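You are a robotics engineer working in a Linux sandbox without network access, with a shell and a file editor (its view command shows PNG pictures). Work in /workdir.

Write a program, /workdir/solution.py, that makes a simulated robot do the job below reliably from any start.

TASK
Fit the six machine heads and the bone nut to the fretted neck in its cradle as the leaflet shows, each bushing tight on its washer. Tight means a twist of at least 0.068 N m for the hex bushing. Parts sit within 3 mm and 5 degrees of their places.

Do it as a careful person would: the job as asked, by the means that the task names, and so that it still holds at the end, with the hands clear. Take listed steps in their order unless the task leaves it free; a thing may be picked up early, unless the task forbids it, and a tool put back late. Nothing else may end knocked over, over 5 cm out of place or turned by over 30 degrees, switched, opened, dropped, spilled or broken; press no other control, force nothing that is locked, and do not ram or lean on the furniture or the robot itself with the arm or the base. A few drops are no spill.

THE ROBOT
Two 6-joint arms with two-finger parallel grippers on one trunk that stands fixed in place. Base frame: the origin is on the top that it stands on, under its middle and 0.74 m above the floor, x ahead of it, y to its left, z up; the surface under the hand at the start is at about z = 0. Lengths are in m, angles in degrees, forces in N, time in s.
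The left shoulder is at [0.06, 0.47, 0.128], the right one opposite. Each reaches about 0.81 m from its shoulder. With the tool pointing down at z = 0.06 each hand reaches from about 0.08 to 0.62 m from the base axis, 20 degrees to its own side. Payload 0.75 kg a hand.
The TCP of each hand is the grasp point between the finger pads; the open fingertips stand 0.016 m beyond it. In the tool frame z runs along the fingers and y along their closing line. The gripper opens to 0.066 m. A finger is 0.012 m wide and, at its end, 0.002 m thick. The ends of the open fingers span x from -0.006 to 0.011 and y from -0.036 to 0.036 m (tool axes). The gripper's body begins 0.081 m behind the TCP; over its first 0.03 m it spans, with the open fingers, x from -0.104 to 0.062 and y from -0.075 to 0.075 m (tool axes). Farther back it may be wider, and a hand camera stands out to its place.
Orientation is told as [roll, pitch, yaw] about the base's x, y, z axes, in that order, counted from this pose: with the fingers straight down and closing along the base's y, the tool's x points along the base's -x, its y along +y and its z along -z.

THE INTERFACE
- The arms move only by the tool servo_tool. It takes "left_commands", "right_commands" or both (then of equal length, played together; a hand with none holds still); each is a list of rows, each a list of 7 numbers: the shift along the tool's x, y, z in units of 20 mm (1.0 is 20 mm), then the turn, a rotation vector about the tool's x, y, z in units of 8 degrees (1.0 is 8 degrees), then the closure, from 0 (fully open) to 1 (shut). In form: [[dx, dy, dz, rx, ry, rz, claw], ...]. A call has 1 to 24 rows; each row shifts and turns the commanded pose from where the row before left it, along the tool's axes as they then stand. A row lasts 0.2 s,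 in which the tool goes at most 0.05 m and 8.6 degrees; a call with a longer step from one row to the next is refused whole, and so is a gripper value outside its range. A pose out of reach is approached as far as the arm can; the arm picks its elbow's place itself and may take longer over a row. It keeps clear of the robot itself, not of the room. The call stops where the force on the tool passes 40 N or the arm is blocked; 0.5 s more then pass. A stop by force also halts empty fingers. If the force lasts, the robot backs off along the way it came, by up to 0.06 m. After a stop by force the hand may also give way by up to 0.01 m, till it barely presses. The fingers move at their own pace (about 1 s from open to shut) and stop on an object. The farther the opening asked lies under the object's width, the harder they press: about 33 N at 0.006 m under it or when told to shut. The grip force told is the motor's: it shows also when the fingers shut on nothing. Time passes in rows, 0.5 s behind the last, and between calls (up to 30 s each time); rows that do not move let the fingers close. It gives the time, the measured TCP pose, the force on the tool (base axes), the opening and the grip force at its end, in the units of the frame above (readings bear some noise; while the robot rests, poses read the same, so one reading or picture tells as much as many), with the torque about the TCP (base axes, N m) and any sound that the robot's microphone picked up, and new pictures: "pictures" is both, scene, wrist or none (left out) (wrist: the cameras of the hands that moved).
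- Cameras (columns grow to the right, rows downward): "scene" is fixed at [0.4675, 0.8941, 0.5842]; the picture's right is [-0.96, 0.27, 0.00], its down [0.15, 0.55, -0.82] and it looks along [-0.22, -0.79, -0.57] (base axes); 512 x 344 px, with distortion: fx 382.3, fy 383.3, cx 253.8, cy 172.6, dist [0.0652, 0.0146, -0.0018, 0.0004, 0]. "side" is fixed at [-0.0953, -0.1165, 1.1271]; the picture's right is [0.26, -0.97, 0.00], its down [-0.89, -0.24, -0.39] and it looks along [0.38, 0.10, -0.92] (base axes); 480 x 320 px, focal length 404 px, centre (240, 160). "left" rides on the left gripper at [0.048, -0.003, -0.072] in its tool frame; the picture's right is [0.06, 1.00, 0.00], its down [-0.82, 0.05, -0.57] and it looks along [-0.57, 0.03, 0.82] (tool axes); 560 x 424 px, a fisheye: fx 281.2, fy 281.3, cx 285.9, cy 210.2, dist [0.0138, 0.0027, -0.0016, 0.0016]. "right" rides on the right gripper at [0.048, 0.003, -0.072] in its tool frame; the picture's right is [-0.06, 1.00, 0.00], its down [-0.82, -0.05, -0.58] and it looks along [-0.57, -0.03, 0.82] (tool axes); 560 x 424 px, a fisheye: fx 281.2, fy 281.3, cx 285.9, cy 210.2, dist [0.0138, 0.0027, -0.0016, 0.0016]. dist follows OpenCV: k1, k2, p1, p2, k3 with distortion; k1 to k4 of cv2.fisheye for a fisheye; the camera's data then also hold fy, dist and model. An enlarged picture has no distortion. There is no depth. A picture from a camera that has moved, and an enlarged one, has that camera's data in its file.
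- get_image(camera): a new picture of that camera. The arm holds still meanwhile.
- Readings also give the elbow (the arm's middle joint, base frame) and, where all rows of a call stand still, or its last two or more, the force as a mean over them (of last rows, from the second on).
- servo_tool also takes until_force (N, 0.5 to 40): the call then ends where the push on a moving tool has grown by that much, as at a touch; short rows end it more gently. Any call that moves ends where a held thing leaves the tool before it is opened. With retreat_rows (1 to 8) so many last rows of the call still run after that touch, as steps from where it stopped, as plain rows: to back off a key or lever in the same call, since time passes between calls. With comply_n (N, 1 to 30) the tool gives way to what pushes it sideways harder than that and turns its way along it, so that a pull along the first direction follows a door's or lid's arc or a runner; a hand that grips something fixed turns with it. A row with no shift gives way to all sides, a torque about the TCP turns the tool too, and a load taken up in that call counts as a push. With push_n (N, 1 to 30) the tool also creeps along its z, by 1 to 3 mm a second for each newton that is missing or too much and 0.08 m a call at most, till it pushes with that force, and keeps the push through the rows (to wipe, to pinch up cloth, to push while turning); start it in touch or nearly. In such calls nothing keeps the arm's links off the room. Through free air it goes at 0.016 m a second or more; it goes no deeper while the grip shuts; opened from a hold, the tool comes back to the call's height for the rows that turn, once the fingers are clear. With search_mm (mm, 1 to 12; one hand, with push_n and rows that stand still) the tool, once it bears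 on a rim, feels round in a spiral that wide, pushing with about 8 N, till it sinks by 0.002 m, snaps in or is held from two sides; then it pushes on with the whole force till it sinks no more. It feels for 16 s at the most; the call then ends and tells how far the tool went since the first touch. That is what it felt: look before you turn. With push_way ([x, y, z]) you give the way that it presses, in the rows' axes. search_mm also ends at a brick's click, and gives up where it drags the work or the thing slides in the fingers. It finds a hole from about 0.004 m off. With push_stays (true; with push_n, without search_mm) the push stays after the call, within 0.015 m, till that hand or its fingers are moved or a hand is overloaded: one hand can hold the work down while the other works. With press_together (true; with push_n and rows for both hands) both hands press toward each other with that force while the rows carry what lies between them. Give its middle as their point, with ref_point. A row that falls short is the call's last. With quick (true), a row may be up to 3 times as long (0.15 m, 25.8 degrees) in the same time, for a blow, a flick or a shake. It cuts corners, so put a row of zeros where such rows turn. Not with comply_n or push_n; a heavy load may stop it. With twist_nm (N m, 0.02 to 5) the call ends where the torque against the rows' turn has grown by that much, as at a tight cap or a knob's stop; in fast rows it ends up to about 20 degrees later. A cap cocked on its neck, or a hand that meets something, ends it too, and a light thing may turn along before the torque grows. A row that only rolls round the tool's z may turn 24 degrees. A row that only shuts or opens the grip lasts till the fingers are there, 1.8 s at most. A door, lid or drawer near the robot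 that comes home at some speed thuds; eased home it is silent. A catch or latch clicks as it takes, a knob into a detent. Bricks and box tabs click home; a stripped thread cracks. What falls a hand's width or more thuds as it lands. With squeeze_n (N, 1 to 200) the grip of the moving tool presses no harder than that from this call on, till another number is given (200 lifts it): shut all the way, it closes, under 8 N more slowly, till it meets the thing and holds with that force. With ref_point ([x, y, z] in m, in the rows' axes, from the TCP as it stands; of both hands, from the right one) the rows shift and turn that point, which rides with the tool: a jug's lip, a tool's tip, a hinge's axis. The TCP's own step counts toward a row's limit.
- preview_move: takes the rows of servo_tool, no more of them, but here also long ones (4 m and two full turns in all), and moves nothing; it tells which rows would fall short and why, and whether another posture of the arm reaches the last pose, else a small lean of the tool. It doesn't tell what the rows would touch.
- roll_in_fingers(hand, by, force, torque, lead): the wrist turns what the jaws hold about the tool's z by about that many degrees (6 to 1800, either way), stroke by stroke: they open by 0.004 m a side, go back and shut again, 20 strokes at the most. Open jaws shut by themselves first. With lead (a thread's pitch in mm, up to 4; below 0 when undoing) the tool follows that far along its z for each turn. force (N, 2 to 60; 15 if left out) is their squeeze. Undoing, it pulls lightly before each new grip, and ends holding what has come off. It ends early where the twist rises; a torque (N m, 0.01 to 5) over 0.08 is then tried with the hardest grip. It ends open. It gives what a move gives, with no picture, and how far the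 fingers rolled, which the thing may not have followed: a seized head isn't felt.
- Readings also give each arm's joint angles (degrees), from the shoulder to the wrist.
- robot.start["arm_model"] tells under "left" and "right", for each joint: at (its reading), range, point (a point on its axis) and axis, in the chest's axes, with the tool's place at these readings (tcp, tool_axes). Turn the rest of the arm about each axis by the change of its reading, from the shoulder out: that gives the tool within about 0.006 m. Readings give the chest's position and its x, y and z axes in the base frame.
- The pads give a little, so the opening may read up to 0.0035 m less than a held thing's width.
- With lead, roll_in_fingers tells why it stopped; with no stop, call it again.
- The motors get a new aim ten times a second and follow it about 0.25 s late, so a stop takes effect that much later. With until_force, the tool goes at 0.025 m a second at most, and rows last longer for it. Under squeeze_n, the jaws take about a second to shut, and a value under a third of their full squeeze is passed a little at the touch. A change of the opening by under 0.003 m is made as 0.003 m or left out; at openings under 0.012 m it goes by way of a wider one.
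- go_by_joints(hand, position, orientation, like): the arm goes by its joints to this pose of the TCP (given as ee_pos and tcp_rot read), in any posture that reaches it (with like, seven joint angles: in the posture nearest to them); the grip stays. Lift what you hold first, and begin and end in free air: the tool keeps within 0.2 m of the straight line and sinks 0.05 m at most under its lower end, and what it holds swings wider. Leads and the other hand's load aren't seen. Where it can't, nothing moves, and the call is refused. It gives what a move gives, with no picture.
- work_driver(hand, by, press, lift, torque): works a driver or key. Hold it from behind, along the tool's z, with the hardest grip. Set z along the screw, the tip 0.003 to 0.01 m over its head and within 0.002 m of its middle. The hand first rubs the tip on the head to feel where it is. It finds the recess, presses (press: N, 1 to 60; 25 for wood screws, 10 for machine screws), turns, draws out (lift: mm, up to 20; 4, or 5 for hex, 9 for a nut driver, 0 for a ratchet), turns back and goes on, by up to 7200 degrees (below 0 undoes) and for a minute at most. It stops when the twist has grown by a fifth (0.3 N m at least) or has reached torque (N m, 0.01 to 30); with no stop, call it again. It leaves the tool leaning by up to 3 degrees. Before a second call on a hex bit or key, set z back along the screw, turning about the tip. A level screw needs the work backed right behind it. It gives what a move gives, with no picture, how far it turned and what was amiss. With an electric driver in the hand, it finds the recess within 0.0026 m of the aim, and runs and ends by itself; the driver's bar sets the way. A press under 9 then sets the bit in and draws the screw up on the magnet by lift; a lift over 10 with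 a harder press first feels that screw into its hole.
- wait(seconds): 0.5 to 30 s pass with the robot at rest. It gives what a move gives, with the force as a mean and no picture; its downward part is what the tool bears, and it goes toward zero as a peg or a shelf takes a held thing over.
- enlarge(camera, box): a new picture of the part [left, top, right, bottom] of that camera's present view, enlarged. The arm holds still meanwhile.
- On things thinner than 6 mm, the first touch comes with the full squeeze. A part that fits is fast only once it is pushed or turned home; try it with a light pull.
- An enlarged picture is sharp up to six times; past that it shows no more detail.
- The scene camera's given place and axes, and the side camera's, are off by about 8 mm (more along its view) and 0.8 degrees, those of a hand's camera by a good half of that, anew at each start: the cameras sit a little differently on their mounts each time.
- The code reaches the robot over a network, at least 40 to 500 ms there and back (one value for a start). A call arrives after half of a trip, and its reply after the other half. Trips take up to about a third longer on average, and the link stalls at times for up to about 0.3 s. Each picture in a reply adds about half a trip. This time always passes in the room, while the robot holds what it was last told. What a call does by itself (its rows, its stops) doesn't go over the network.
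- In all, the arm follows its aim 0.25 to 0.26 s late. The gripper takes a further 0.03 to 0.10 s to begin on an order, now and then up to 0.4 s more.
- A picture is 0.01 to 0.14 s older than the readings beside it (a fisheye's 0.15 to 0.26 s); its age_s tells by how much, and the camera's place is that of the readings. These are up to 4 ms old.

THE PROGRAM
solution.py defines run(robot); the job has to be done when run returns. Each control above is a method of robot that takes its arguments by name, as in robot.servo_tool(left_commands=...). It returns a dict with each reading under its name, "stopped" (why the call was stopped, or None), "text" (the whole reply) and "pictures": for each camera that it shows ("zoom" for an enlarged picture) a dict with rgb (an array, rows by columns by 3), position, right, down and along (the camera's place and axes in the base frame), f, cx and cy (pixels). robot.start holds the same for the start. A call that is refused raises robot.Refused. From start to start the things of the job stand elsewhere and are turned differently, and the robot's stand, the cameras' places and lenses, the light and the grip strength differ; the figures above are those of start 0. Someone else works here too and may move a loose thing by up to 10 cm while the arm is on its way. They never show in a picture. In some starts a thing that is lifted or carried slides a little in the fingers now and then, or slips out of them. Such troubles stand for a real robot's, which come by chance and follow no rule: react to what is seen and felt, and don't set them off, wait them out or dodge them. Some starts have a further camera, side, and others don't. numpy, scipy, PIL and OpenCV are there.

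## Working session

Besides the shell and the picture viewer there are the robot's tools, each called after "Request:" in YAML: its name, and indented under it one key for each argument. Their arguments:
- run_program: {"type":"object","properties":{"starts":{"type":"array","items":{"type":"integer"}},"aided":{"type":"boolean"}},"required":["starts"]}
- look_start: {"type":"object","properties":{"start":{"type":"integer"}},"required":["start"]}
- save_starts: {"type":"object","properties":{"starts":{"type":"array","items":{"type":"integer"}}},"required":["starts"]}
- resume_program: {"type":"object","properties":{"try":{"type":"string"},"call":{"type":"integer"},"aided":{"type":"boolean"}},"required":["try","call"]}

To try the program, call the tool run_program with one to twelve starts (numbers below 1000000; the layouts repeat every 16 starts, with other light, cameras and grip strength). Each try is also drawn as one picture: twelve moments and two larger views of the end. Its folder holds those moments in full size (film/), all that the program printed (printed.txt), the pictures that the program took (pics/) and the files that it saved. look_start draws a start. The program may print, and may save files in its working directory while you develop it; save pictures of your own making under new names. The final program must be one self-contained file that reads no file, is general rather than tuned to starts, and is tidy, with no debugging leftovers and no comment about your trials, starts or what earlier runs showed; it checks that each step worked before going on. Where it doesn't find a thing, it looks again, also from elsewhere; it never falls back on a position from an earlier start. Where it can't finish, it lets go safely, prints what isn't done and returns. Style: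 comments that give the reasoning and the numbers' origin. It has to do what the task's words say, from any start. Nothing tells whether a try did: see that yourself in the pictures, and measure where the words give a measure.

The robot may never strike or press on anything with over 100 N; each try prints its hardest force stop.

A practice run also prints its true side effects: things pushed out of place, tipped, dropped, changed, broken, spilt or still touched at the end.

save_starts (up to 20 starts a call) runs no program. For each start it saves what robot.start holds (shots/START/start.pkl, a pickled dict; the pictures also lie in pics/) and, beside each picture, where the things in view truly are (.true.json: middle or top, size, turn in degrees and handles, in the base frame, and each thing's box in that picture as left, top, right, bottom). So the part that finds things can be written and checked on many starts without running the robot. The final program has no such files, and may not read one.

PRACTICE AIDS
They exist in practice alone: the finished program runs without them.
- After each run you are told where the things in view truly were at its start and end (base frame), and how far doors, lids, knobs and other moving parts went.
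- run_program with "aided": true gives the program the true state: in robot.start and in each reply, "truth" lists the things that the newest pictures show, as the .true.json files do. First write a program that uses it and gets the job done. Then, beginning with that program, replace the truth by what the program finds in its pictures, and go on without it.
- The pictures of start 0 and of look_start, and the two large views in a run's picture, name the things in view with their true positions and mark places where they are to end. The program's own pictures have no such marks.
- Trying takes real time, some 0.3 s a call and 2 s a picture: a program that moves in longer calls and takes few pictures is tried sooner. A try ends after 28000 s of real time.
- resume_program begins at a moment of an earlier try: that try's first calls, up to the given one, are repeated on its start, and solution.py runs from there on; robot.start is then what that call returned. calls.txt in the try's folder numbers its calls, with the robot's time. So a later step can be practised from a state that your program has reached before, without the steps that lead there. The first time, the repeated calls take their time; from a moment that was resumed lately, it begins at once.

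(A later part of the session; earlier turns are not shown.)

```bash
cd /workdir; cat dev/e_calib.py dev/f_find.py dev/g_bench.py
```

```text
# ---------------------------------------------------------------- finding the cameras' and the joints' errors

def find_eye(arm):
    """The camera sits some mm off its told place; the open fingers in its picture tell where it is."""
    for hunt in (9, 14):
        arm.set_opening(OPEN)
        view = arm.look(apply(arm.tool, [PAD, 0, TIP - 5]), 52)
        view.frame = arm.eye
        fingers = fit([view], finger_shape(arm.opening), pose(), (5, 5, 5, 0.6, 0.6, 0.6), hunt=hunt, reach=4)
        if fingers.share > 0.75:
            arm.eye = arm.first_eye = inverse(fingers.frame) @ arm.eye
            return
        arm.follow([shifted(arm.tool, [-20, 0, 20])])
    raise Failed("the %s camera does not show the fingers" % arm.side)


def find_offsets(arms, sightings):
    """Sets the joint offsets and camera mounts that make all sightings of the nest agree, and returns the nest's pose.

    A sighting is an arm, its joints as read and the nest's pose in its camera's frame. The nest is level, 27 mm high.
    """
    tips = pose([0, 0, TIP])

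    def unpack(values):
        nest, own = pose([*values[:2], NEST_TOP], turn(Z, values[2])), dict(zip(arms, values[3:].reshape(-1, 12)))
        eyes = {arm: tips @ pose(own[arm][6:9], turn(np.radians(own[arm][9:]))) @ inverse(tips) @ arm.first_eye for arm in arms}
        return nest, {arm: own[arm][:6] for arm in arms}, eyes

    def misses(values):
        nest, offsets, eyes = unpack(values)
        seen = [arm.forward(joints + offsets[arm]) @ eyes[arm] @ sighted for arm, joints, sighted in sightings]
        apart = [np.r_[(frame[:3, 3] - nest[:3, 3]) / 0.5, turn_vector(frame[:3, :3] @ nest[:3, :3].T) / np.radians(0.2)]
                 for frame in seen]
        # The offsets come to about 3 degrees; the fingers gave the camera's place to 0.3 mm and 0.3 degrees.
        return np.concatenate(apart + [values[3:] / np.tile(np.repeat([3, 0.3], 6), len(arms))])

    arm, joints, sighted = sightings[0]
    first = arm.forward(joints) @ arm.first_eye @ sighted
    values = least_squares(misses, np.r_[first[:2, 3], heading(first[:3, 0]), np.zeros(12 * len(arms))]).x
    nest, offsets, eyes = unpack(least_squares(misses, values, loss="soft_l1", f_scale=2).x)
    for arm in arms:
        arm.offsets, arm.eye = offsets[arm], eyes[arm]
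    return nest


# ---------------------------------------------------------------- finding things on the table

CELL = 2.0
CORNER = np.array([-120.0, -680.0])
GRID = np.stack(np.meshgrid(np.arange(CORNER[0], 880, CELL), np.arange(CORNER[1], 720, CELL)), axis=-1)

# Hues are brightness, warmth and greenness in log colours, counted from the bare table; these are as the cameras show them.
HUE_MIX = np.array([[1 / 3, 1, -0.5], [1 / 3, 0, 1], [1 / 3, -1, -0.5]], np.float32)
BARE, MAPLE, ROSEWOOD, WALNUT = (0, 0, 0), (0.33, 0.3, 0.04), (-0.55, 0.44, -0.1), (-0.3, 0.53, -0.03)
GREEN, STEEL = (-0.25, -0.19, 0.26), (0.3, 0.1, 0)

# The large things as seen from above: outlines and their hues, painted in this order.
PAINTS = {
    "nest": [(oblong(62, 100, 0, 0), BARE), (oblong(52, 93, 0, 0, (0, -7)), MAPLE), (oblong(39, 66, 0, 0), GREEN)],
    "neck": [(oblong(48, 125, 0, 0, (0, -30)), BARE), (ends_of(HEADSTOCK, 0), MAPLE), (oblong(21, 33, 0, 0, (0, -122)), ROSEWOOD)],
    "strip": [(oblong(50, 117, 0, 0), BARE), (oblong(38, 105, 0, 0), WALNUT)] + [(circle(7, 0, peg), STEEL) for peg in PEGS],
}


def on_table(places, height):
    return np.concatenate([places, np.full(places.shape[:-1] + (1,), float(height))], axis=-1)


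def hues(view):
    """A whole picture's hues, and where it shows something other than the black robot."""
    tones = view.tones(0.7) @ HUE_MIX
    pixels = view.project(on_table(GRID[280:600:4, 90:400:4], 0).reshape(-1, 3))  # x 60 to 680, y -120 to 520
    seen = sample(tones, pixels[view.holds(pixels)][None])[0]
    seen = seen[seen[:, 0] > np.percentile(seen[:, 0], 90) - 0.9]
    apart = (seen[:, None] - seen[None, ::20]) * [0.4, 1, 1]
    alike = np.linalg.norm(apart, axis=2) < 0.1
    tones = tones - np.median(seen[alike[:, np.argmax(alike.sum(0))]], axis=0)  # the commonest tone is the table's
    black = (tones[..., 0] < -0.45) & (tones[..., 1] < 0.25) & (tones[..., 2] < 0.08)
    black = cv2.morphologyEx(black.astype(np.uint8), cv2.MORPH_OPEN, np.ones((7, 7)))
    return tones, cv2.dilate(black, np.ones((9, 9))) == 0


class Overview:
    """The table from above in cells of 4 mm, each from the nearest picture that shows it."""

    def __init__(self, views):
        self.points = on_table(GRID[::2, ::2], 10)
        self.hues = np.zeros(self.points.shape, np.float32)
        nearest = np.full(self.points.shape[:2], 600.0)
        for view in views:
            tones, clear = hues(view)
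            pixels, distance = view.project(self.points), np.linalg.norm(self.points - view.frame[:3, 3], axis=2)
            better = view.holds(pixels, 3) & (sample(clear.astype(np.float32), pixels) > 0.99) & (distance < nearest)
            self.hues[better], nearest[better] = sample(tones, pixels)[better], distance[better]
        self.power = np.sum(self.hues ** 2, axis=2) + np.float32(0.1) * (nearest == 600)  # unseen is not the same as bare

    def match(self, paint, yaws):
        """The correlation of a painted pattern where it fits best, and its pose there."""
        half = int(np.linalg.norm(paint[0][0], axis=1).max() / (2 * CELL)) + 1
        best = (-1.0, None)
        for yaw in yaws:
            pattern = np.zeros((2 * half + 1, 2 * half + 1, 4), np.float32)
            for outline, hue in paint:
                corners = ((outline @ turn(Z, yaw).T)[:, :2] / (2 * CELL) + half) * 16
                cv2.fillPoly(pattern, [corners.astype(np.int32)], (*hue, 1), shift=4)
            alike = sum(cv2.filter2D(self.hues[..., k], -1, pattern[..., k]) for k in range(3))
            own = np.sum(pattern[..., :3] ** 2)
            score = alike / np.sqrt(own * np.maximum(cv2.filter2D(self.power, -1, pattern[..., 3]), 0.3 * own))
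            cell = np.unravel_index(np.argmax(score), score.shape)
            if score[cell] > best[0]:
                best = score[cell], pose(self.points[cell] * [1, 1, 0], turn(Z, yaw))
        return best

    def paper_corner(self, relief):
        """The near left corner of the wide white area that is none of the known things; the wall lies farther back."""
        white = (self.hues[..., 0] > 0.17) & (self.hues[..., 1] < 0.25) & (relief.under(self.points) == 0)
        wide = cv2.morphologyEx(white.astype(np.uint8), cv2.MORPH_OPEN, np.ones((5, 9))) > 0
        wide &= self.points[..., 0] > self.points[relief.under(self.points) > 0][:, 0].mean()
        points = self.points[wide]
        return (1.0, pose(points[np.argmax(points @ [-5, 1, 0])] * [1, 1, 0])) if len(points) else (0.0, pose())


def spots(view):
    """The small white and brass spots with bare table about them: their colours and places, the largest first."""
    tones, clear = hues(view)
    bare = (np.abs(tones - [-0.05, 0, 0]) < [0.25, 0.1, 0.07]).all(2).astype(np.float32)
    tones = tones - (cv2.medianBlur(np.clip(128 + 100 * tones, 0, 255).astype(np.uint8), 41) - 128.0) / 100
    found = []
    for colour, marked, least in (("white", (tones[..., 0] > 0.11) & (tones[..., 1] < 0.3), 60), ("brass", tones[..., 1] > 0.3, 35)):
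        marked = cv2.morphologyEx((marked & clear).astype(np.uint8), cv2.MORPH_OPEN, np.ones((3, 3)))
        _, _, stats, middles = cv2.connectedComponentsWithStats(marked)
        for count, pixel in zip(stats[1:, cv2.CC_STAT_AREA], middles[1:]):
            point = view.on_level(pixel, 6)
            distance = np.linalg.norm(point - view.frame[:3, 3])
            area = count * (distance / view.focal[0]) ** 2
            if least < area < 900 and distance < 480 and view.holds(pixel, 12):
                ring = view.project(circle(16 if colour == "white" else 11, 6, point))[None]
                if sample(bare, ring).mean() > 0.55 and sample(clear.astype(np.float32), ring).min() > 0.5:
                    found.append((area, colour, point))
    return [spot[1:] for spot in sorted(found, key=lambda spot: -spot[0])]


class Grip:
    """A way to take a part: hold is the tool's pose in the part's frame, with the spot bite mm up the pads."""

    def __init__(self, spot, closing, approach, bite, width, cost):
        axes = np.array([np.cross(closing, approach), closing, approach]).T
        self.hold = pose(spot - axes @ [PAD, 0, TIP - bite], axes)
        self.spot, self.width, self.gape, self.cost = np.array(spot, float), width, width + 8, cost


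class Kind:
    """A kind of small part. Its mark is the point that shows as a spot of its colour."""

    def __init__(self, name, count, shape, colour, mark, balance, grips):
        self.name, self.count, self.shape, self.colour, self.grips = name, count, shape, colour, grips
        self.mark = np.array(mark, float)
        self.radius = np.linalg.norm(shape.corners() - self.mark, axis=1).max()
        hull = ConvexHull(np.vstack([shape.corners()] + [ring for s in shape.solids for ring in (s.low, s.high)]))
        self.hull = hull.points[hull.vertices]
        # It rests firmly on each face of its hull that lies well under its centre of mass; faces as far from that are alike.
        rests = {}
        for *normal, offset in hull.equations:
            height = -(np.dot(normal, balance) + offset)
            level = Rotation.align_vectors([-Z], [normal])[0].as_matrix()
            foot = circle(0.13 * height, 0.001 - height, sides=8) @ level + balance
            if (foot @ hull.equations[:, :3].T + hull.equations[:, 3]).max() < 0:
                rests.setdefault(round(height, 1), pose([0, 0, -offset], level))
        self.rests = [rests[height] for height in sorted(rests)]


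def around(step):
    return [turn(Z, angle)[:, 0] for angle in range(0, 360, step)]


# A head is taken by its post, which leaves the housing free for the pocket.
HEAD = Kind("machine head", 6, head_shape(), "white", (30, -4, 7), (1.5, -0.3, 8), [
    Grip((0, 0, 27), closing, turn(closing, lean) @ -Z, 8, 6, abs(lean) / 30 + 0.5 * max(0, -closing[1]))
    for closing in around(15) for lean in (0, -15, 15, -30, 30, -45, 45)])
# A bushing is taken by its hex, as deep as the table lets the fingertips go; from end to end it can only be moved.
BUSHING = Kind("bushing", 6, bushing_shape(), "brass", (0, 0, -1), (0, 0, -0.4), [
    Grip((0, 0, 2.25), closing, turn(closing, lean) @ -Z, bite, 11, (3 - bite) / 2)
    for closing in around(30) for lean in (0, 20, 35, 42, 50, 70, 85, 100, 115, 135, 180, -20, -35, -42, -50, -70, -85, -100, -115, -135)
    for bite in (3, 2, 1)] + [
    Grip((0, 0, -2), side * Z, approach, 2.5, 13, 1) for approach in around(15) for side in (-1, 1)])
# The nut is taken by its faces, above the 4 mm that sink into the slot, or by its ends.
NUT = Kind("nut", 1, nut_shape(), "white", (0, 0, 7), (0, 0, 4.9), [
    Grip((0, 0, 8.5), side * Y, turn(Y, lean) @ -Z, 3 - abs(lean) / 12, 5, abs(lean) / 20) for side in (-1, 1) for lean in range(-30, 31, 10)] + [
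    Grip((0, 0, 5), side * X, turn(X, lean) @ -Z, bite, 42, 2.5 - bite / 3) for side in (-1, 1) for lean in range(0, 360, 15) for bite in (2.5, 1)])
WASHER = Kind("washer", 6, washer_shape(), "white", (0, 0, 1), (0, 0, 0.7), [
    Grip((0, 0, 0.5), closing, turn(closing, lean) @ -Z, 2.5, 15, abs(lean) / 15) for closing in around(15) for lean in (0, -12, 12, -24, 24)])
RESTING = (4, 4, 2, 1.5, 1.5, 8)  # how far the guess of a resting part's pose may be off


def identify(view, kind, point, screens):
    """The best fit of a part that rests on the table with its mark on the line of sight to a point."""
    pixel, tries = view.project(point), []
    for rest in kind.rests:
        for yaw in np.arange(0, 360, 8):
            frame = pose(rotation=turn(Z, yaw)) @ rest
            mark = apply(frame, kind.mark)
            frame = shifted(frame, view.on_level(pixel, mark[2]) - mark)
            trace = Trace(view, kind.shape, frame, screens)
            if len(trace.points) > 15:
                shift, score = trace.best_shift(3.5 * trace.scale, 5)
                tries.append((score, shifted(frame, view.on_level(pixel + shift, mark[2]) - view.on_level(pixel, mark[2]))))
    fits = [fit([view], kind.shape, frame, RESTING, [screens], reach=2) for _, frame in sorted(tries, key=lambda t: -t[0])[:4]]
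    return max(fits, key=lambda found: found.share, default=Fit(pose()))


# ---------------------------------------------------------------- what stands where

class Part:
    def __init__(self, kind, frame):
        self.kind, self.frame, self.fitted = kind, frame, False

    def solids(self):
        return [solid.moved(self.frame) for solid in self.kind.shape.bodies()]


def cradle_solids():
    """Board, nest, middle rest and heel block, from the middle of the nest's top."""
    return [box(52, (-573, 87), (-27, -13)), box(39, (-66, 66), (-13, 0)), box(42, (-256, -228), (-13, 18)),
            box(46, (-542, -513), (-13, 18))]


def neck_solids():
    rows = [(neck_half_width(y), y) for y in (HEEL, -84)]
    return [Solid(ends_of(HEADSTOCK[2:], 0), ends_of(HEADSTOCK[2:], HEADSTOCK_TOP)), box(35, (-84, -60), (0, HEADSTOCK_TOP)),
            Solid(ends_of(rows, 0), ends_of(rows, FRETBOARD_TOP))]


def strip_solids():
    return strip_shape().solids + [Solid(circle(radius, 0, peg + [x, 0, 0], 8), circle(radius, 22.5, peg + [x, 0, 0], 8))
                                   for peg in PEGS for x, radius in ((0, 4), (40, 4))]


def leaflet_solids():
    """The easel: its sheet leans back to a ridge, and its prop comes down 190 mm behind the sheet's foot."""
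    return [Solid(*([[-4, y, 0], [145, y, 270], [192, y, 0]] for y in (-426, 2)))]


def column(radius, height, at):
    return Solid(circle(radius, 0, at, 12), circle(radius, height, at, 12))


# The robot's camera mast, and the two arms' feet with their turrets.
ROBOT_SOLIDS = [column(68, 900, (0, 0))] + [column(radius, height, (60, y)) for y in (-470, 470) for radius, height in ((105, 22), (62, 170))]


class Relief:
    """The height of the highest thing over each cell. A pose that is free here can be reached straight from above."""

    def __init__(self, solids, margin=2.0):
        self.heights = np.zeros(GRID.shape[:2])
        for solid in solids:
            corners = (np.vstack([solid.low, solid.high])[:, :2] - CORNER) / CELL
            low, high = np.maximum(corners.min(0) - 3, 0).astype(int), np.maximum(corners.max(0) + 4, 0).astype(int)
            patch = np.s_[low[1]:high[1], low[0]:high[0]]
            sideways, up = solid.normals[:, :2], solid.normals[:, 2]
            room = solid.limits + margin * np.linalg.norm(sideways, axis=1) - GRID[patch] @ sideways.T
            level = room / np.where(np.abs(up) < 1e-6, 1e-6, up)
            top = np.minimum(level[..., up > -1e-6].min(-1), max(solid.low[:, 2].max(), solid.high[:, 2].max()))
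            inside = top > level[..., up <= -1e-6].max(-1, initial=-1)
            self.heights[patch] = np.maximum(self.heights[patch], np.where(inside, top, 0))

    def under(self, points):
        cells = np.clip(np.rint((points[..., :2] - CORNER) / CELL).astype(int), 0, np.array(GRID.shape[1::-1]) - 1)
        return self.heights[cells[..., 1], cells[..., 0]]

    def room(self, points):
        return np.min(points[..., 2] - self.under(points))


class Bench:
    """The poses of the large things, and the small parts that have been found."""

    SHAPES = {"nest": nest_shape(), "neck": neck_shape() + fretboard_shape(-102, -330), "strip": strip_shape(),
              "leaflet": leaflet_shape(), "wall": Shape().draw([[0, 0, 0], [0, 330, 0]])}
    SOLIDS = {"nest": cradle_solids(), "neck": neck_solids(), "strip": strip_solids(), "leaflet": leaflet_solids(),
              "wall": [box(150, (-900, 900), (0, 900)).moved(pose([147, 0, 0]))]}

    def __init__(self):
        self.frames, self.parts = {}, []

    def solids(self, without=()):
        large = [solid.moved(frame) for name, frame in self.frames.items() if name not in without for solid in self.SOLIDS[name]]
        return large + [solid for part in self.parts if part not in without for solid in part.solids()]

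    def relief(self, without=()):
        return Relief(ROBOT_SOLIDS + self.solids(without))

    def lacks(self, kind):
        return kind.count - sum(part.kind is kind for part in self.parts)

    def find_large(self, views, screens, names):
        """Finds large things by their colours and then by their edges, and tells whether all were found."""
        overview, found = Overview(views), 0
        for name in names:
            if name == "leaflet":
                score, frame = overview.paper_corner(Relief(self.solids(), margin=6))
            else:
                score, frame = overview.match(PAINTS[name], range(-20, 21, 4) if name == "nest" else range(0, 360, 4))
            # The leaflet's print blurs its corner and has lines like its left edge, so the outermost good fit is taken.
            shifts = [Y * y for y in range(-24, 130, 12)] if name == "leaflet" else [Z * NEST_TOP * (name == "nest")]
            fits = [fit(views, self.SHAPES[name], shifted(frame, shift), (8, 8, 1, 0.3, 0.3, 4), screens, reach=10) for shift in shifts]
            edges = max(fits, key=lambda one: one.share + one.frame[1, 3] / 1500)
            note("large", name, score, edges.share, edges.frame[:3, 3], heading(edges.frame[:3, 0]), sorted({(round(f.frame[1, 3]), round(float(f.share), 2)) for f in fits}))
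            if score > 0.55 and edges.share > 0.65:
                self.frames[name], found = edges.frame, found + 1
        return found == len(names)

    def find_wall(self, views, screens):
        """The wall stands behind the easel's prop; where its foot doesn't show, it is taken to touch the prop."""
        nearest = apply(self.frames["leaflet"], [[192, 0, 0], [192, -424, 0]])[:, 0].max()
        fits = [fit(views, self.SHAPES["wall"], pose([nearest + x, 150, 0]), (15, 0.1, 0.1, 0.1, 0.1, 1.5), screens, reach=8)
                for x in range(0, 80, 12)]
        self.frames["wall"] = next((f.frame for f in fits if f.share > 0.5), pose([nearest, 0, 0]))

    def find_parts(self, arm, view, kinds):
        """Takes a close look at each spot of the picture that no known thing explains."""
        eye = view.frame[:3, 3]
        for colour, point in spots(view):
            wanted = [kind for kind in kinds if kind.colour == colour and self.lacks(kind)]
            if not wanted or any(solid.hides(point[None], eye, grow=3)[0] for solid in self.solids()):
                continue
            close = arm.look(point, max(kind.radius for kind in wanted) + 10)
            found, kind = max(((identify(close, kind, point, arm.screens()), kind) for kind in wanted),
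                              key=lambda pair: pair[0].share)
            note("spot", colour, point, kind.name, found.share, found.count, found.frame[:3, 3], found.frame[2, 2], view=close, items=[(kind.shape, found.frame)])
            twice = any(np.linalg.norm(part.frame[:2, 3] - found.frame[:2, 3]) < 9 for part in self.parts)
            if found.share > 0.72 and not twice:
                self.parts.append(Part(kind, found.frame))
```

```bash
cd /workdir; cat dev/h_plan.py dev/i_hands.py
```

```text
# ---------------------------------------------------------------- choosing grips and ways

HOVER = 25.0  # the hand stops this far over its goal to look
PARKED = {"left": pose((330, 470, 230), tool_axes(0)), "right": pose((330, -470, 230), tool_axes(0))}


class Planner:
    """Rates poses of the hands among the things of the bench, leaving out those that are being handled."""

    def __init__(self, bench, arms, without=()):
        self.arms = arms
        solids = ROBOT_SOLIDS + bench.solids(without)
        self.tight, self.wide = Relief(solids, 2.0), Relief(solids, 7.0)

    def cost(self, arm, tool, opening):
        """0 for an easy pose, more near the joints' ends and near things, infinite for one that cannot be had."""
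        if tool[2, 2] > -0.55 or abs(tool[2, 1]) > 0.36:  # leaning by over 56 degrees, or by 21 toward a finger
            return np.inf
        joints = arm.joints_for(tool)
        spare = np.minimum(joints - LOWEST, HIGHEST - joints)
        points = apply(tool, hand_points(round(opening)))
        if spare.min() < 0 or self.tight.room(points) < 0.8 or not arm.reaches(shifted(tool, Z * HOVER)):
            return np.inf
        strain = 2 * np.sum(np.maximum(1 - spare / [10, 10, 30, 50, 25, 25], 0))
        return strain + (self.wide.room(points) < 0.8) + 4 * abs(tool[2, 1]) + 0.5 * (arm.side == "right")

    def costs(self, kind, frame):
        """The cost of each arm with each grip on a part in this pose."""
        return np.array([[self.cost(arm, frame @ grip.hold, grip.gape) + grip.cost / 2 for grip in kind.grips] for arm in self.arms])

    def free_places(self):
        """Bare places with room to put a part down and take it anew: the roomiest for either arm, and one between them."""
        room = cv2.distanceTransform((self.tight.heights == 0).astype(np.uint8), cv2.DIST_L2, 3) * CELL
        places = []
        for middle in ((330, 330), (250, 200), (170, -100)):
            score = np.minimum(room, 75) - 0.2 * np.linalg.norm(GRID - middle, axis=2)
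            places.append(on_table(GRID[np.unravel_index(np.argmax(score), score.shape)], 0))
        return places

    def move(self, part, goals):
        """The arm, grip and pose for the part's next move: to one of the goals, or else to a free place on its way."""
        kind = part.kind
        here, there = self.costs(kind, part.frame), np.array([self.costs(kind, goal) for goal in goals])
        goal, arm, grip = np.unravel_index(np.argmin(here + there), there.shape)
        best = ((here + there).min(), arm, grip, goals[goal])
        if best[0] > 4:
            for place in self.free_places():
                for stop in (pose(place, turn(Z, yaw)) @ rest for rest in kind.rests for yaw in range(0, 360, 30)):
                    costs = self.costs(kind, stop)
                    arm, grip = np.unravel_index(np.argmin(here + costs), costs.shape)
                    total = 2.5 + (here + costs).min() + min((costs + there).min(), 20)
                    best = min(best, (total, arm, grip, stop), key=lambda option: option[0])
        if not np.isfinite(best[0]):
            raise Mishap("no grip reaches a %s" % kind.name)
        note("plan", kind.name, part.frame[:3, 3], "cost", best[0], "direct", (here + there).min(), self.arms[best[1]].side, "grip", best[2])
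        return self.arms[best[1]], kind.grips[best[2]], best[3]

    def way(self, arm, goal, points):
        """Poses that take the hand, given by its points, up, across over all things, and down to the goal."""
        def raised(tool, level):
            tool = shifted(tool, Z * max(0, level - apply(tool, points)[:, 2].min()))
            inward = unit((arm.shoulder - tool[:3, 3]) * [1, 1, 0])
            return next((near for near in (shifted(tool, inward * d) for d in range(0, 200, 10)) if arm.reaches(near)), tool)

        def free(tools, relief):
            joints = [arm.angles(tool) for tool in tools]
            path = np.vstack([np.linspace(a, b, 2 + int(np.abs(a - b).max() / 1.5)) for a, b in zip(joints, joints[1:])])
            return all(relief.room(apply(arm.forward(q), points)) > 10 for q in path)

        if gap(arm.tool, goal)[0] < 60 and free([arm.tool, goal], self.wide):
            return [goal]
        for relief, level in itertools.product((self.wide, self.tight), (55, 75, 95, 130, 180)):
            for middle in ([], [pose(arm.shoulder * [1, 0.5, 0] + [270, 0, level + 60], tool_axes(0))]):
                across = [raised(arm.tool, level), *middle, raised(goal, level)]
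                if free(across, relief):
                    return across[:1] + across + [goal]  # a row's pause keeps the lagging arm from cutting the corner
        raise Mishap("there is no free way for the %s hand" % arm.side)


# ---------------------------------------------------------------- looking, taking and putting

# Where the left hand stands to see the table, as x, y, yaw and lean; the later ones look behind what hid something.
LOOKOUTS = [(400, 120, 0, -5), (180, 60, -30, -10), (230, 330, -20, -10), (400, 400, 0, -10), (540, 380, 0, -5),
            (440, 160, -70, 0), (520, 250, -20, 5), (300, 520, 20, -10), (250, 150, -90, -10), (330, 250, 30, -10), (500, 520, 0, 0),
            (170, 260, -110, -10), (290, 420, 170, 0)]
# The looks at the nest that tell an arm's errors: distance, yaw from the way that the arm points, lean, angle off the fingers.
NEST_LOOKS = [(200, 0, 0, 15), (200, 0, 25, 30), (200, -70, 0, 15), (200, -90, 25, 30), (330, 0, 0, 50), (200, 80, 25, 30),
              (200, 120, 0, 15), (200, 0, -30, 28)]
LOOSE = (HEAD, BUSHING, NUT)


class Hands:
    def __init__(self, robot):
        self.robot, self.bench = robot, Bench()
        self.left, self.right = self.arms = [Arm(robot, side) for side in ("left", "right")]
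        self.held = self.holder = None  # the part in a hand, and that hand's arm
        self.grip = self.hold = None  # how it was taken, and the tool's pose in its frame
        self.last_seen = None  # where a part was last lost from sight

    def planner(self, *without):
        return Planner(self.bench, self.arms, (self.held, *without))

    def travel(self, arm, goal, opening=None, without=(), alone=True):
        """Takes a hand, with what it holds, over everything to a pose; the other arm first gets out of the way."""
        for other in self.arms:
            if alone and other is not arm and gap(other.tool, PARKED[other.side])[0] > 30:
                self.travel(other, PARKED[other.side], alone=False)
        points = hand_points(round(max(arm.opening, opening or 0)))
        if self.holder is arm:
            points = np.vstack([points, apply(inverse(self.hold), self.held.kind.hull)])
        way = self.planner(*without).way(arm, goal, points)
        if opening is not None:
            arm.claw = 1 - min(opening, OPEN) / OPEN
        self.check(arm, arm.follow(way, rest=1))

    def holds(self, arm):
        """Whether the part is still between the fingers, whose pads give by up to 3.5 mm."""
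        return arm.opening > max(self.grip.width - 5, 1)

    def check(self, arm, stop=None):
        if self.holder is arm and not self.holds(arm):
            raise Mishap("the %s slipped from the fingers" % self.held.kind.name)
        if stop:
            raise Mishap("a move was stopped: %s" % stop)

    def lookouts(self, near=None):
        """Takes the left hand from lookout to lookout, and gives all pictures so far with what screens them."""
        views, screens = [], []
        order = LOOKOUTS if near is None else sorted(LOOKOUTS, key=lambda look: np.linalg.norm(look[:2] - near[:2]))
        for x, y, yaw, lean in order:
            self.travel(self.left, pose((x, y, 230), tool_axes(yaw, lean)), OPEN)
            views.append(self.left.look())
            screens.append(self.left.screens())
            note("lookout", view=views[-1])
            yield views, screens

    def find_large(self, names, least, near=None):
        for views, screens in self.lookouts(near):
            if len(views) >= least and self.bench.find_large(views, screens, names):
                return views, screens
        raise Failed("not in sight: " + " or ".join(names))

    def find_parts(self, kinds, near=None):
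        for views, _ in self.lookouts(near):
            self.bench.find_parts(self.left, views[-1], kinds)
            if not any(map(self.bench.lacks, kinds)):
                return

    def calibrate(self):
        for arm in self.arms:
            find_eye(arm)
        self.find_large(["nest"], 2)
        sightings, frames, shape = [], self.bench.frames, Bench.SHAPES["nest"]
        for arm in self.arms:
            for distance, yaw, lean, off in NEST_LOOKS:
                middle = frames["nest"][:3, 3]
                bearing = heading(middle - arm.shoulder)
                tool = arm.viewpoint(middle, distance, bearing + yaw, lean, off)
                # A look that is out of reach is swung about the nest, toward the shoulder.
                swung = [pose(middle, turn(turn(Z, bearing) @ Y, -angle)) @ pose(-middle) @ tool for angle in (0, 10, 20, 30)]
                for tool in [tool for tool in swung if arm.reaches(tool) and tool[2, 3] > 95][:1]:
                    self.travel(arm, tool)
                    view, screens = arm.look(middle, 80), [arm.screens()]
                    found = fit([view], shape, frames["nest"], (10, 10, 10, 4, 4, 4), screens, hunt=30, reach=4)
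                    found = fit([view], shape, found.frame, (10, 10, 10, 3, 3, 3), screens)
                    note("nest", arm.side, found.share, found.frame[:3, 3] - middle, gap(found.frame, frames["nest"])[1], view=view, items=[(shape, found.frame)])
                    if found.share > 0.72:
                        sightings.append((arm, arm.joints, inverse(view.frame) @ found.frame))
                        frames["nest"] = find_offsets(self.arms, sightings)
            note("offsets", arm.offsets)
            if sum(sighting[0] is arm for sighting in sightings) < 3:
                raise Failed("the %s camera does not show the nest" % arm.side)

    def see(self, arm, shape, guess, slack, point, radius, without=(), hunt=0.0, reach=1.5):
        """Fits a shape to an enlarged picture of the ball about a point; the fingers and other things screen it."""
        view = arm.look(point, radius)
        screens = arm.screens() + [solid.shrunk(0.8) for solid in self.bench.solids(without) if solid.clearance(point) < radius + 40]
        found = fit([view], shape, guess, slack, [screens], reach=reach)
        if hunt and found.share < 0.85:
            found = max(found, fit([view], shape, guess, slack, [screens], hunt=hunt, reach=reach), key=lambda f: f.share)
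        note("see", found.share, found.count, "moved", apply(found.frame, apply(inverse(guess), point)) - point, np.degrees(turn_vector(found.frame[:3, :3] @ guess[:3, :3].T)),
             "sd", np.sqrt(np.diag(found.spread))[:3], view=view, items=[(shape, found.frame)], screens=screens)
        return found

    def see_part(self, arm, part, slack, hunt):
        """Sets a part's pose from a close look, and tells whether it was seen about where it was thought to be."""
        middle = part.kind.hull.min(0) / 2 + part.kind.hull.max(0) / 2
        radius = np.linalg.norm(part.kind.hull - middle, axis=1).max() + hunt / 2 + 1
        found = self.see(arm, part.kind.shape, part.frame, slack, apply(part.frame, middle), radius, [part], hunt)
        if found.share > 0.65:
            part.frame = found.frame
        return found.share > 0.65

    def see_held(self, arm):
        """Sets how the part lies in the fingers; it may have slid or swung there."""
        self.held.frame = arm.tool @ inverse(self.hold)
        if not self.see_part(arm, self.held, (2, 2, 2, 6, 6, 6), 4):
            raise Mishap("the %s does not show in the fingers" % self.held.kind.name)
        note("in hand", (inverse(self.held.frame) @ arm.tool @ inverse(self.grip.hold))[:3, 3], np.degrees(turn_vector(self.grip.hold[:3, :3].T @ self.held.frame[:3, :3].T @ arm.tool[:3, :3])))
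        self.hold = inverse(self.held.frame) @ arm.tool

    def descend(self, arm, tool, point, wide=0.6, high=0.6):
        """Lowers the hand to a pose, with a point of it (in the tool's frame) that close to its place.

        The last mm are gone in steps that each mend the side error, so that no joint has to turn back.
        """
        goal = apply(tool, point)
        start = min(7.0, (apply(arm.tool, point) - goal)[2] - 3)
        self.check(arm, arm.follow([between(arm.tool, arm.over(tool, point, start), part) for part in (0.4, 0.8, 1)], step=12))
        trail = []
        for height in np.arange(start - 2.5, 0.5, -2.5):
            trail.append(apply(arm.tool, point) - goal)
            self.check(arm, arm.settle(point, goal + Z * height, wide, 1.0, tries=1))
        trail.append(apply(arm.tool, point) - goal)
        self.check(arm, arm.settle(point, goal, wide, high))
        note("descend", *trail, "->", apply(arm.tool, point) - goal, gap(arm.tool, tool)[1])

    def sink(self, arm, point, goal, press):
        """Lowers a point of the hand onto its goal, or till the command lies press mm beyond it; gives the mm it stays over it."""
        trail = []
        for _ in range(16):
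            miss = goal - apply(arm.tool, point)
            if miss[2] > -0.8 or arm.strain(point)[2] < -press:
                break
            self.check(arm, arm.nudge(point, [*np.clip(0.7 * miss[:2], -0.8, 0.8), max(miss[2] - 0.5, -2.5)]))
            trail.append(np.r_[apply(arm.tool, point) - goal, arm.strain(point)[2], arm.force[2]].round(1))
        note("sink", *trail)
        return (apply(arm.tool, point) - goal)[2]

    def rise(self, arm, height=HOVER):
        self.check(arm, arm.follow([shifted(arm.tool, Z * height * part) for part in (0.15, 0.4, 0.7, 1)]))

    def close_on(self, arm, part, grip):
        self.descend(arm, part.frame @ grip.hold, apply(inverse(grip.hold), grip.spot))
        self.held, self.holder, self.grip, self.hold = part, arm, grip, inverse(part.frame) @ arm.tool
        self.hold = self.hold @ pose(Y * apply(inverse(self.hold), grip.spot)[1])  # the closing fingers centre it
        arm.set_opening(0)
        note("gripped", arm.opening, arm.reply[arm.side + "_gripper_force"])

    def take(self, arm, part, grip):
        self.travel(arm, shifted(part.frame @ grip.hold, Z * HOVER), grip.gape, [part])
        before = part.frame
        if not self.see_part(arm, part, RESTING, 8):
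            self.lose(part)
            raise Mishap("a %s is no longer where it was" % part.kind.name)
        if gap(before, part.frame)[0] > 7 or gap(before, part.frame)[1] > 12:
            raise Mishap("a %s has been moved" % part.kind.name)
        self.close_on(arm, part, grip)
        self.rise(arm)

    def release(self, arm):
        self.held.frame = arm.tool @ inverse(self.hold)
        self.held = self.holder = None
        arm.set_opening(self.grip.gape)
        self.rise(arm)

    def lose(self, part):
        self.bench.parts.remove(part)
        self.last_seen = part.frame[:3, 3]

    def set_down(self, arm, stop):
        self.travel(arm, shifted(stop @ self.hold, Z * HOVER))
        self.see_held(arm)
        self.descend(arm, stop @ self.hold, apply(inverse(self.hold), self.grip.spot), 2, 0.6)
        self.release(arm)

    def recover(self):
        """After a mishap: gets the hands off the work, and forgets the place of a part that has fallen."""
        arm = self.holder
        if arm and not self.holds(arm):
            self.held.frame = arm.tool @ inverse(self.hold)
            note("LOST", self.held.kind.name, self.held.frame[:3, 3], view=arm.look())
            if self.held.kind is NECK:
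                raise Failed("the neck fell")
            self.lose(self.held)
            self.held = self.holder = None
        for arm in self.arms:
            if arm.tool[2, 3] < 110:
                arm.follow([shifted(arm.tool, Z * height) for height in (4, 10, 18, 25)])

    def bring(self, part, goals):
        """Takes a part in a grip that suits one of the goals, if need be after putting it down elsewhere."""
        if self.held:
            planner = self.planner()
            return self.holder, min(goals, key=lambda goal: planner.cost(self.holder, goal @ self.hold, self.grip.gape))
        for _ in range(4):
            arm, grip, goal = self.planner(part).move(part, goals)
            self.take(arm, part, grip)
            if any(goal is one for one in goals):
                return arm, goal
            self.set_down(arm, goal)
        raise Mishap("no grip on a %s suits its place" % part.kind.name)
```

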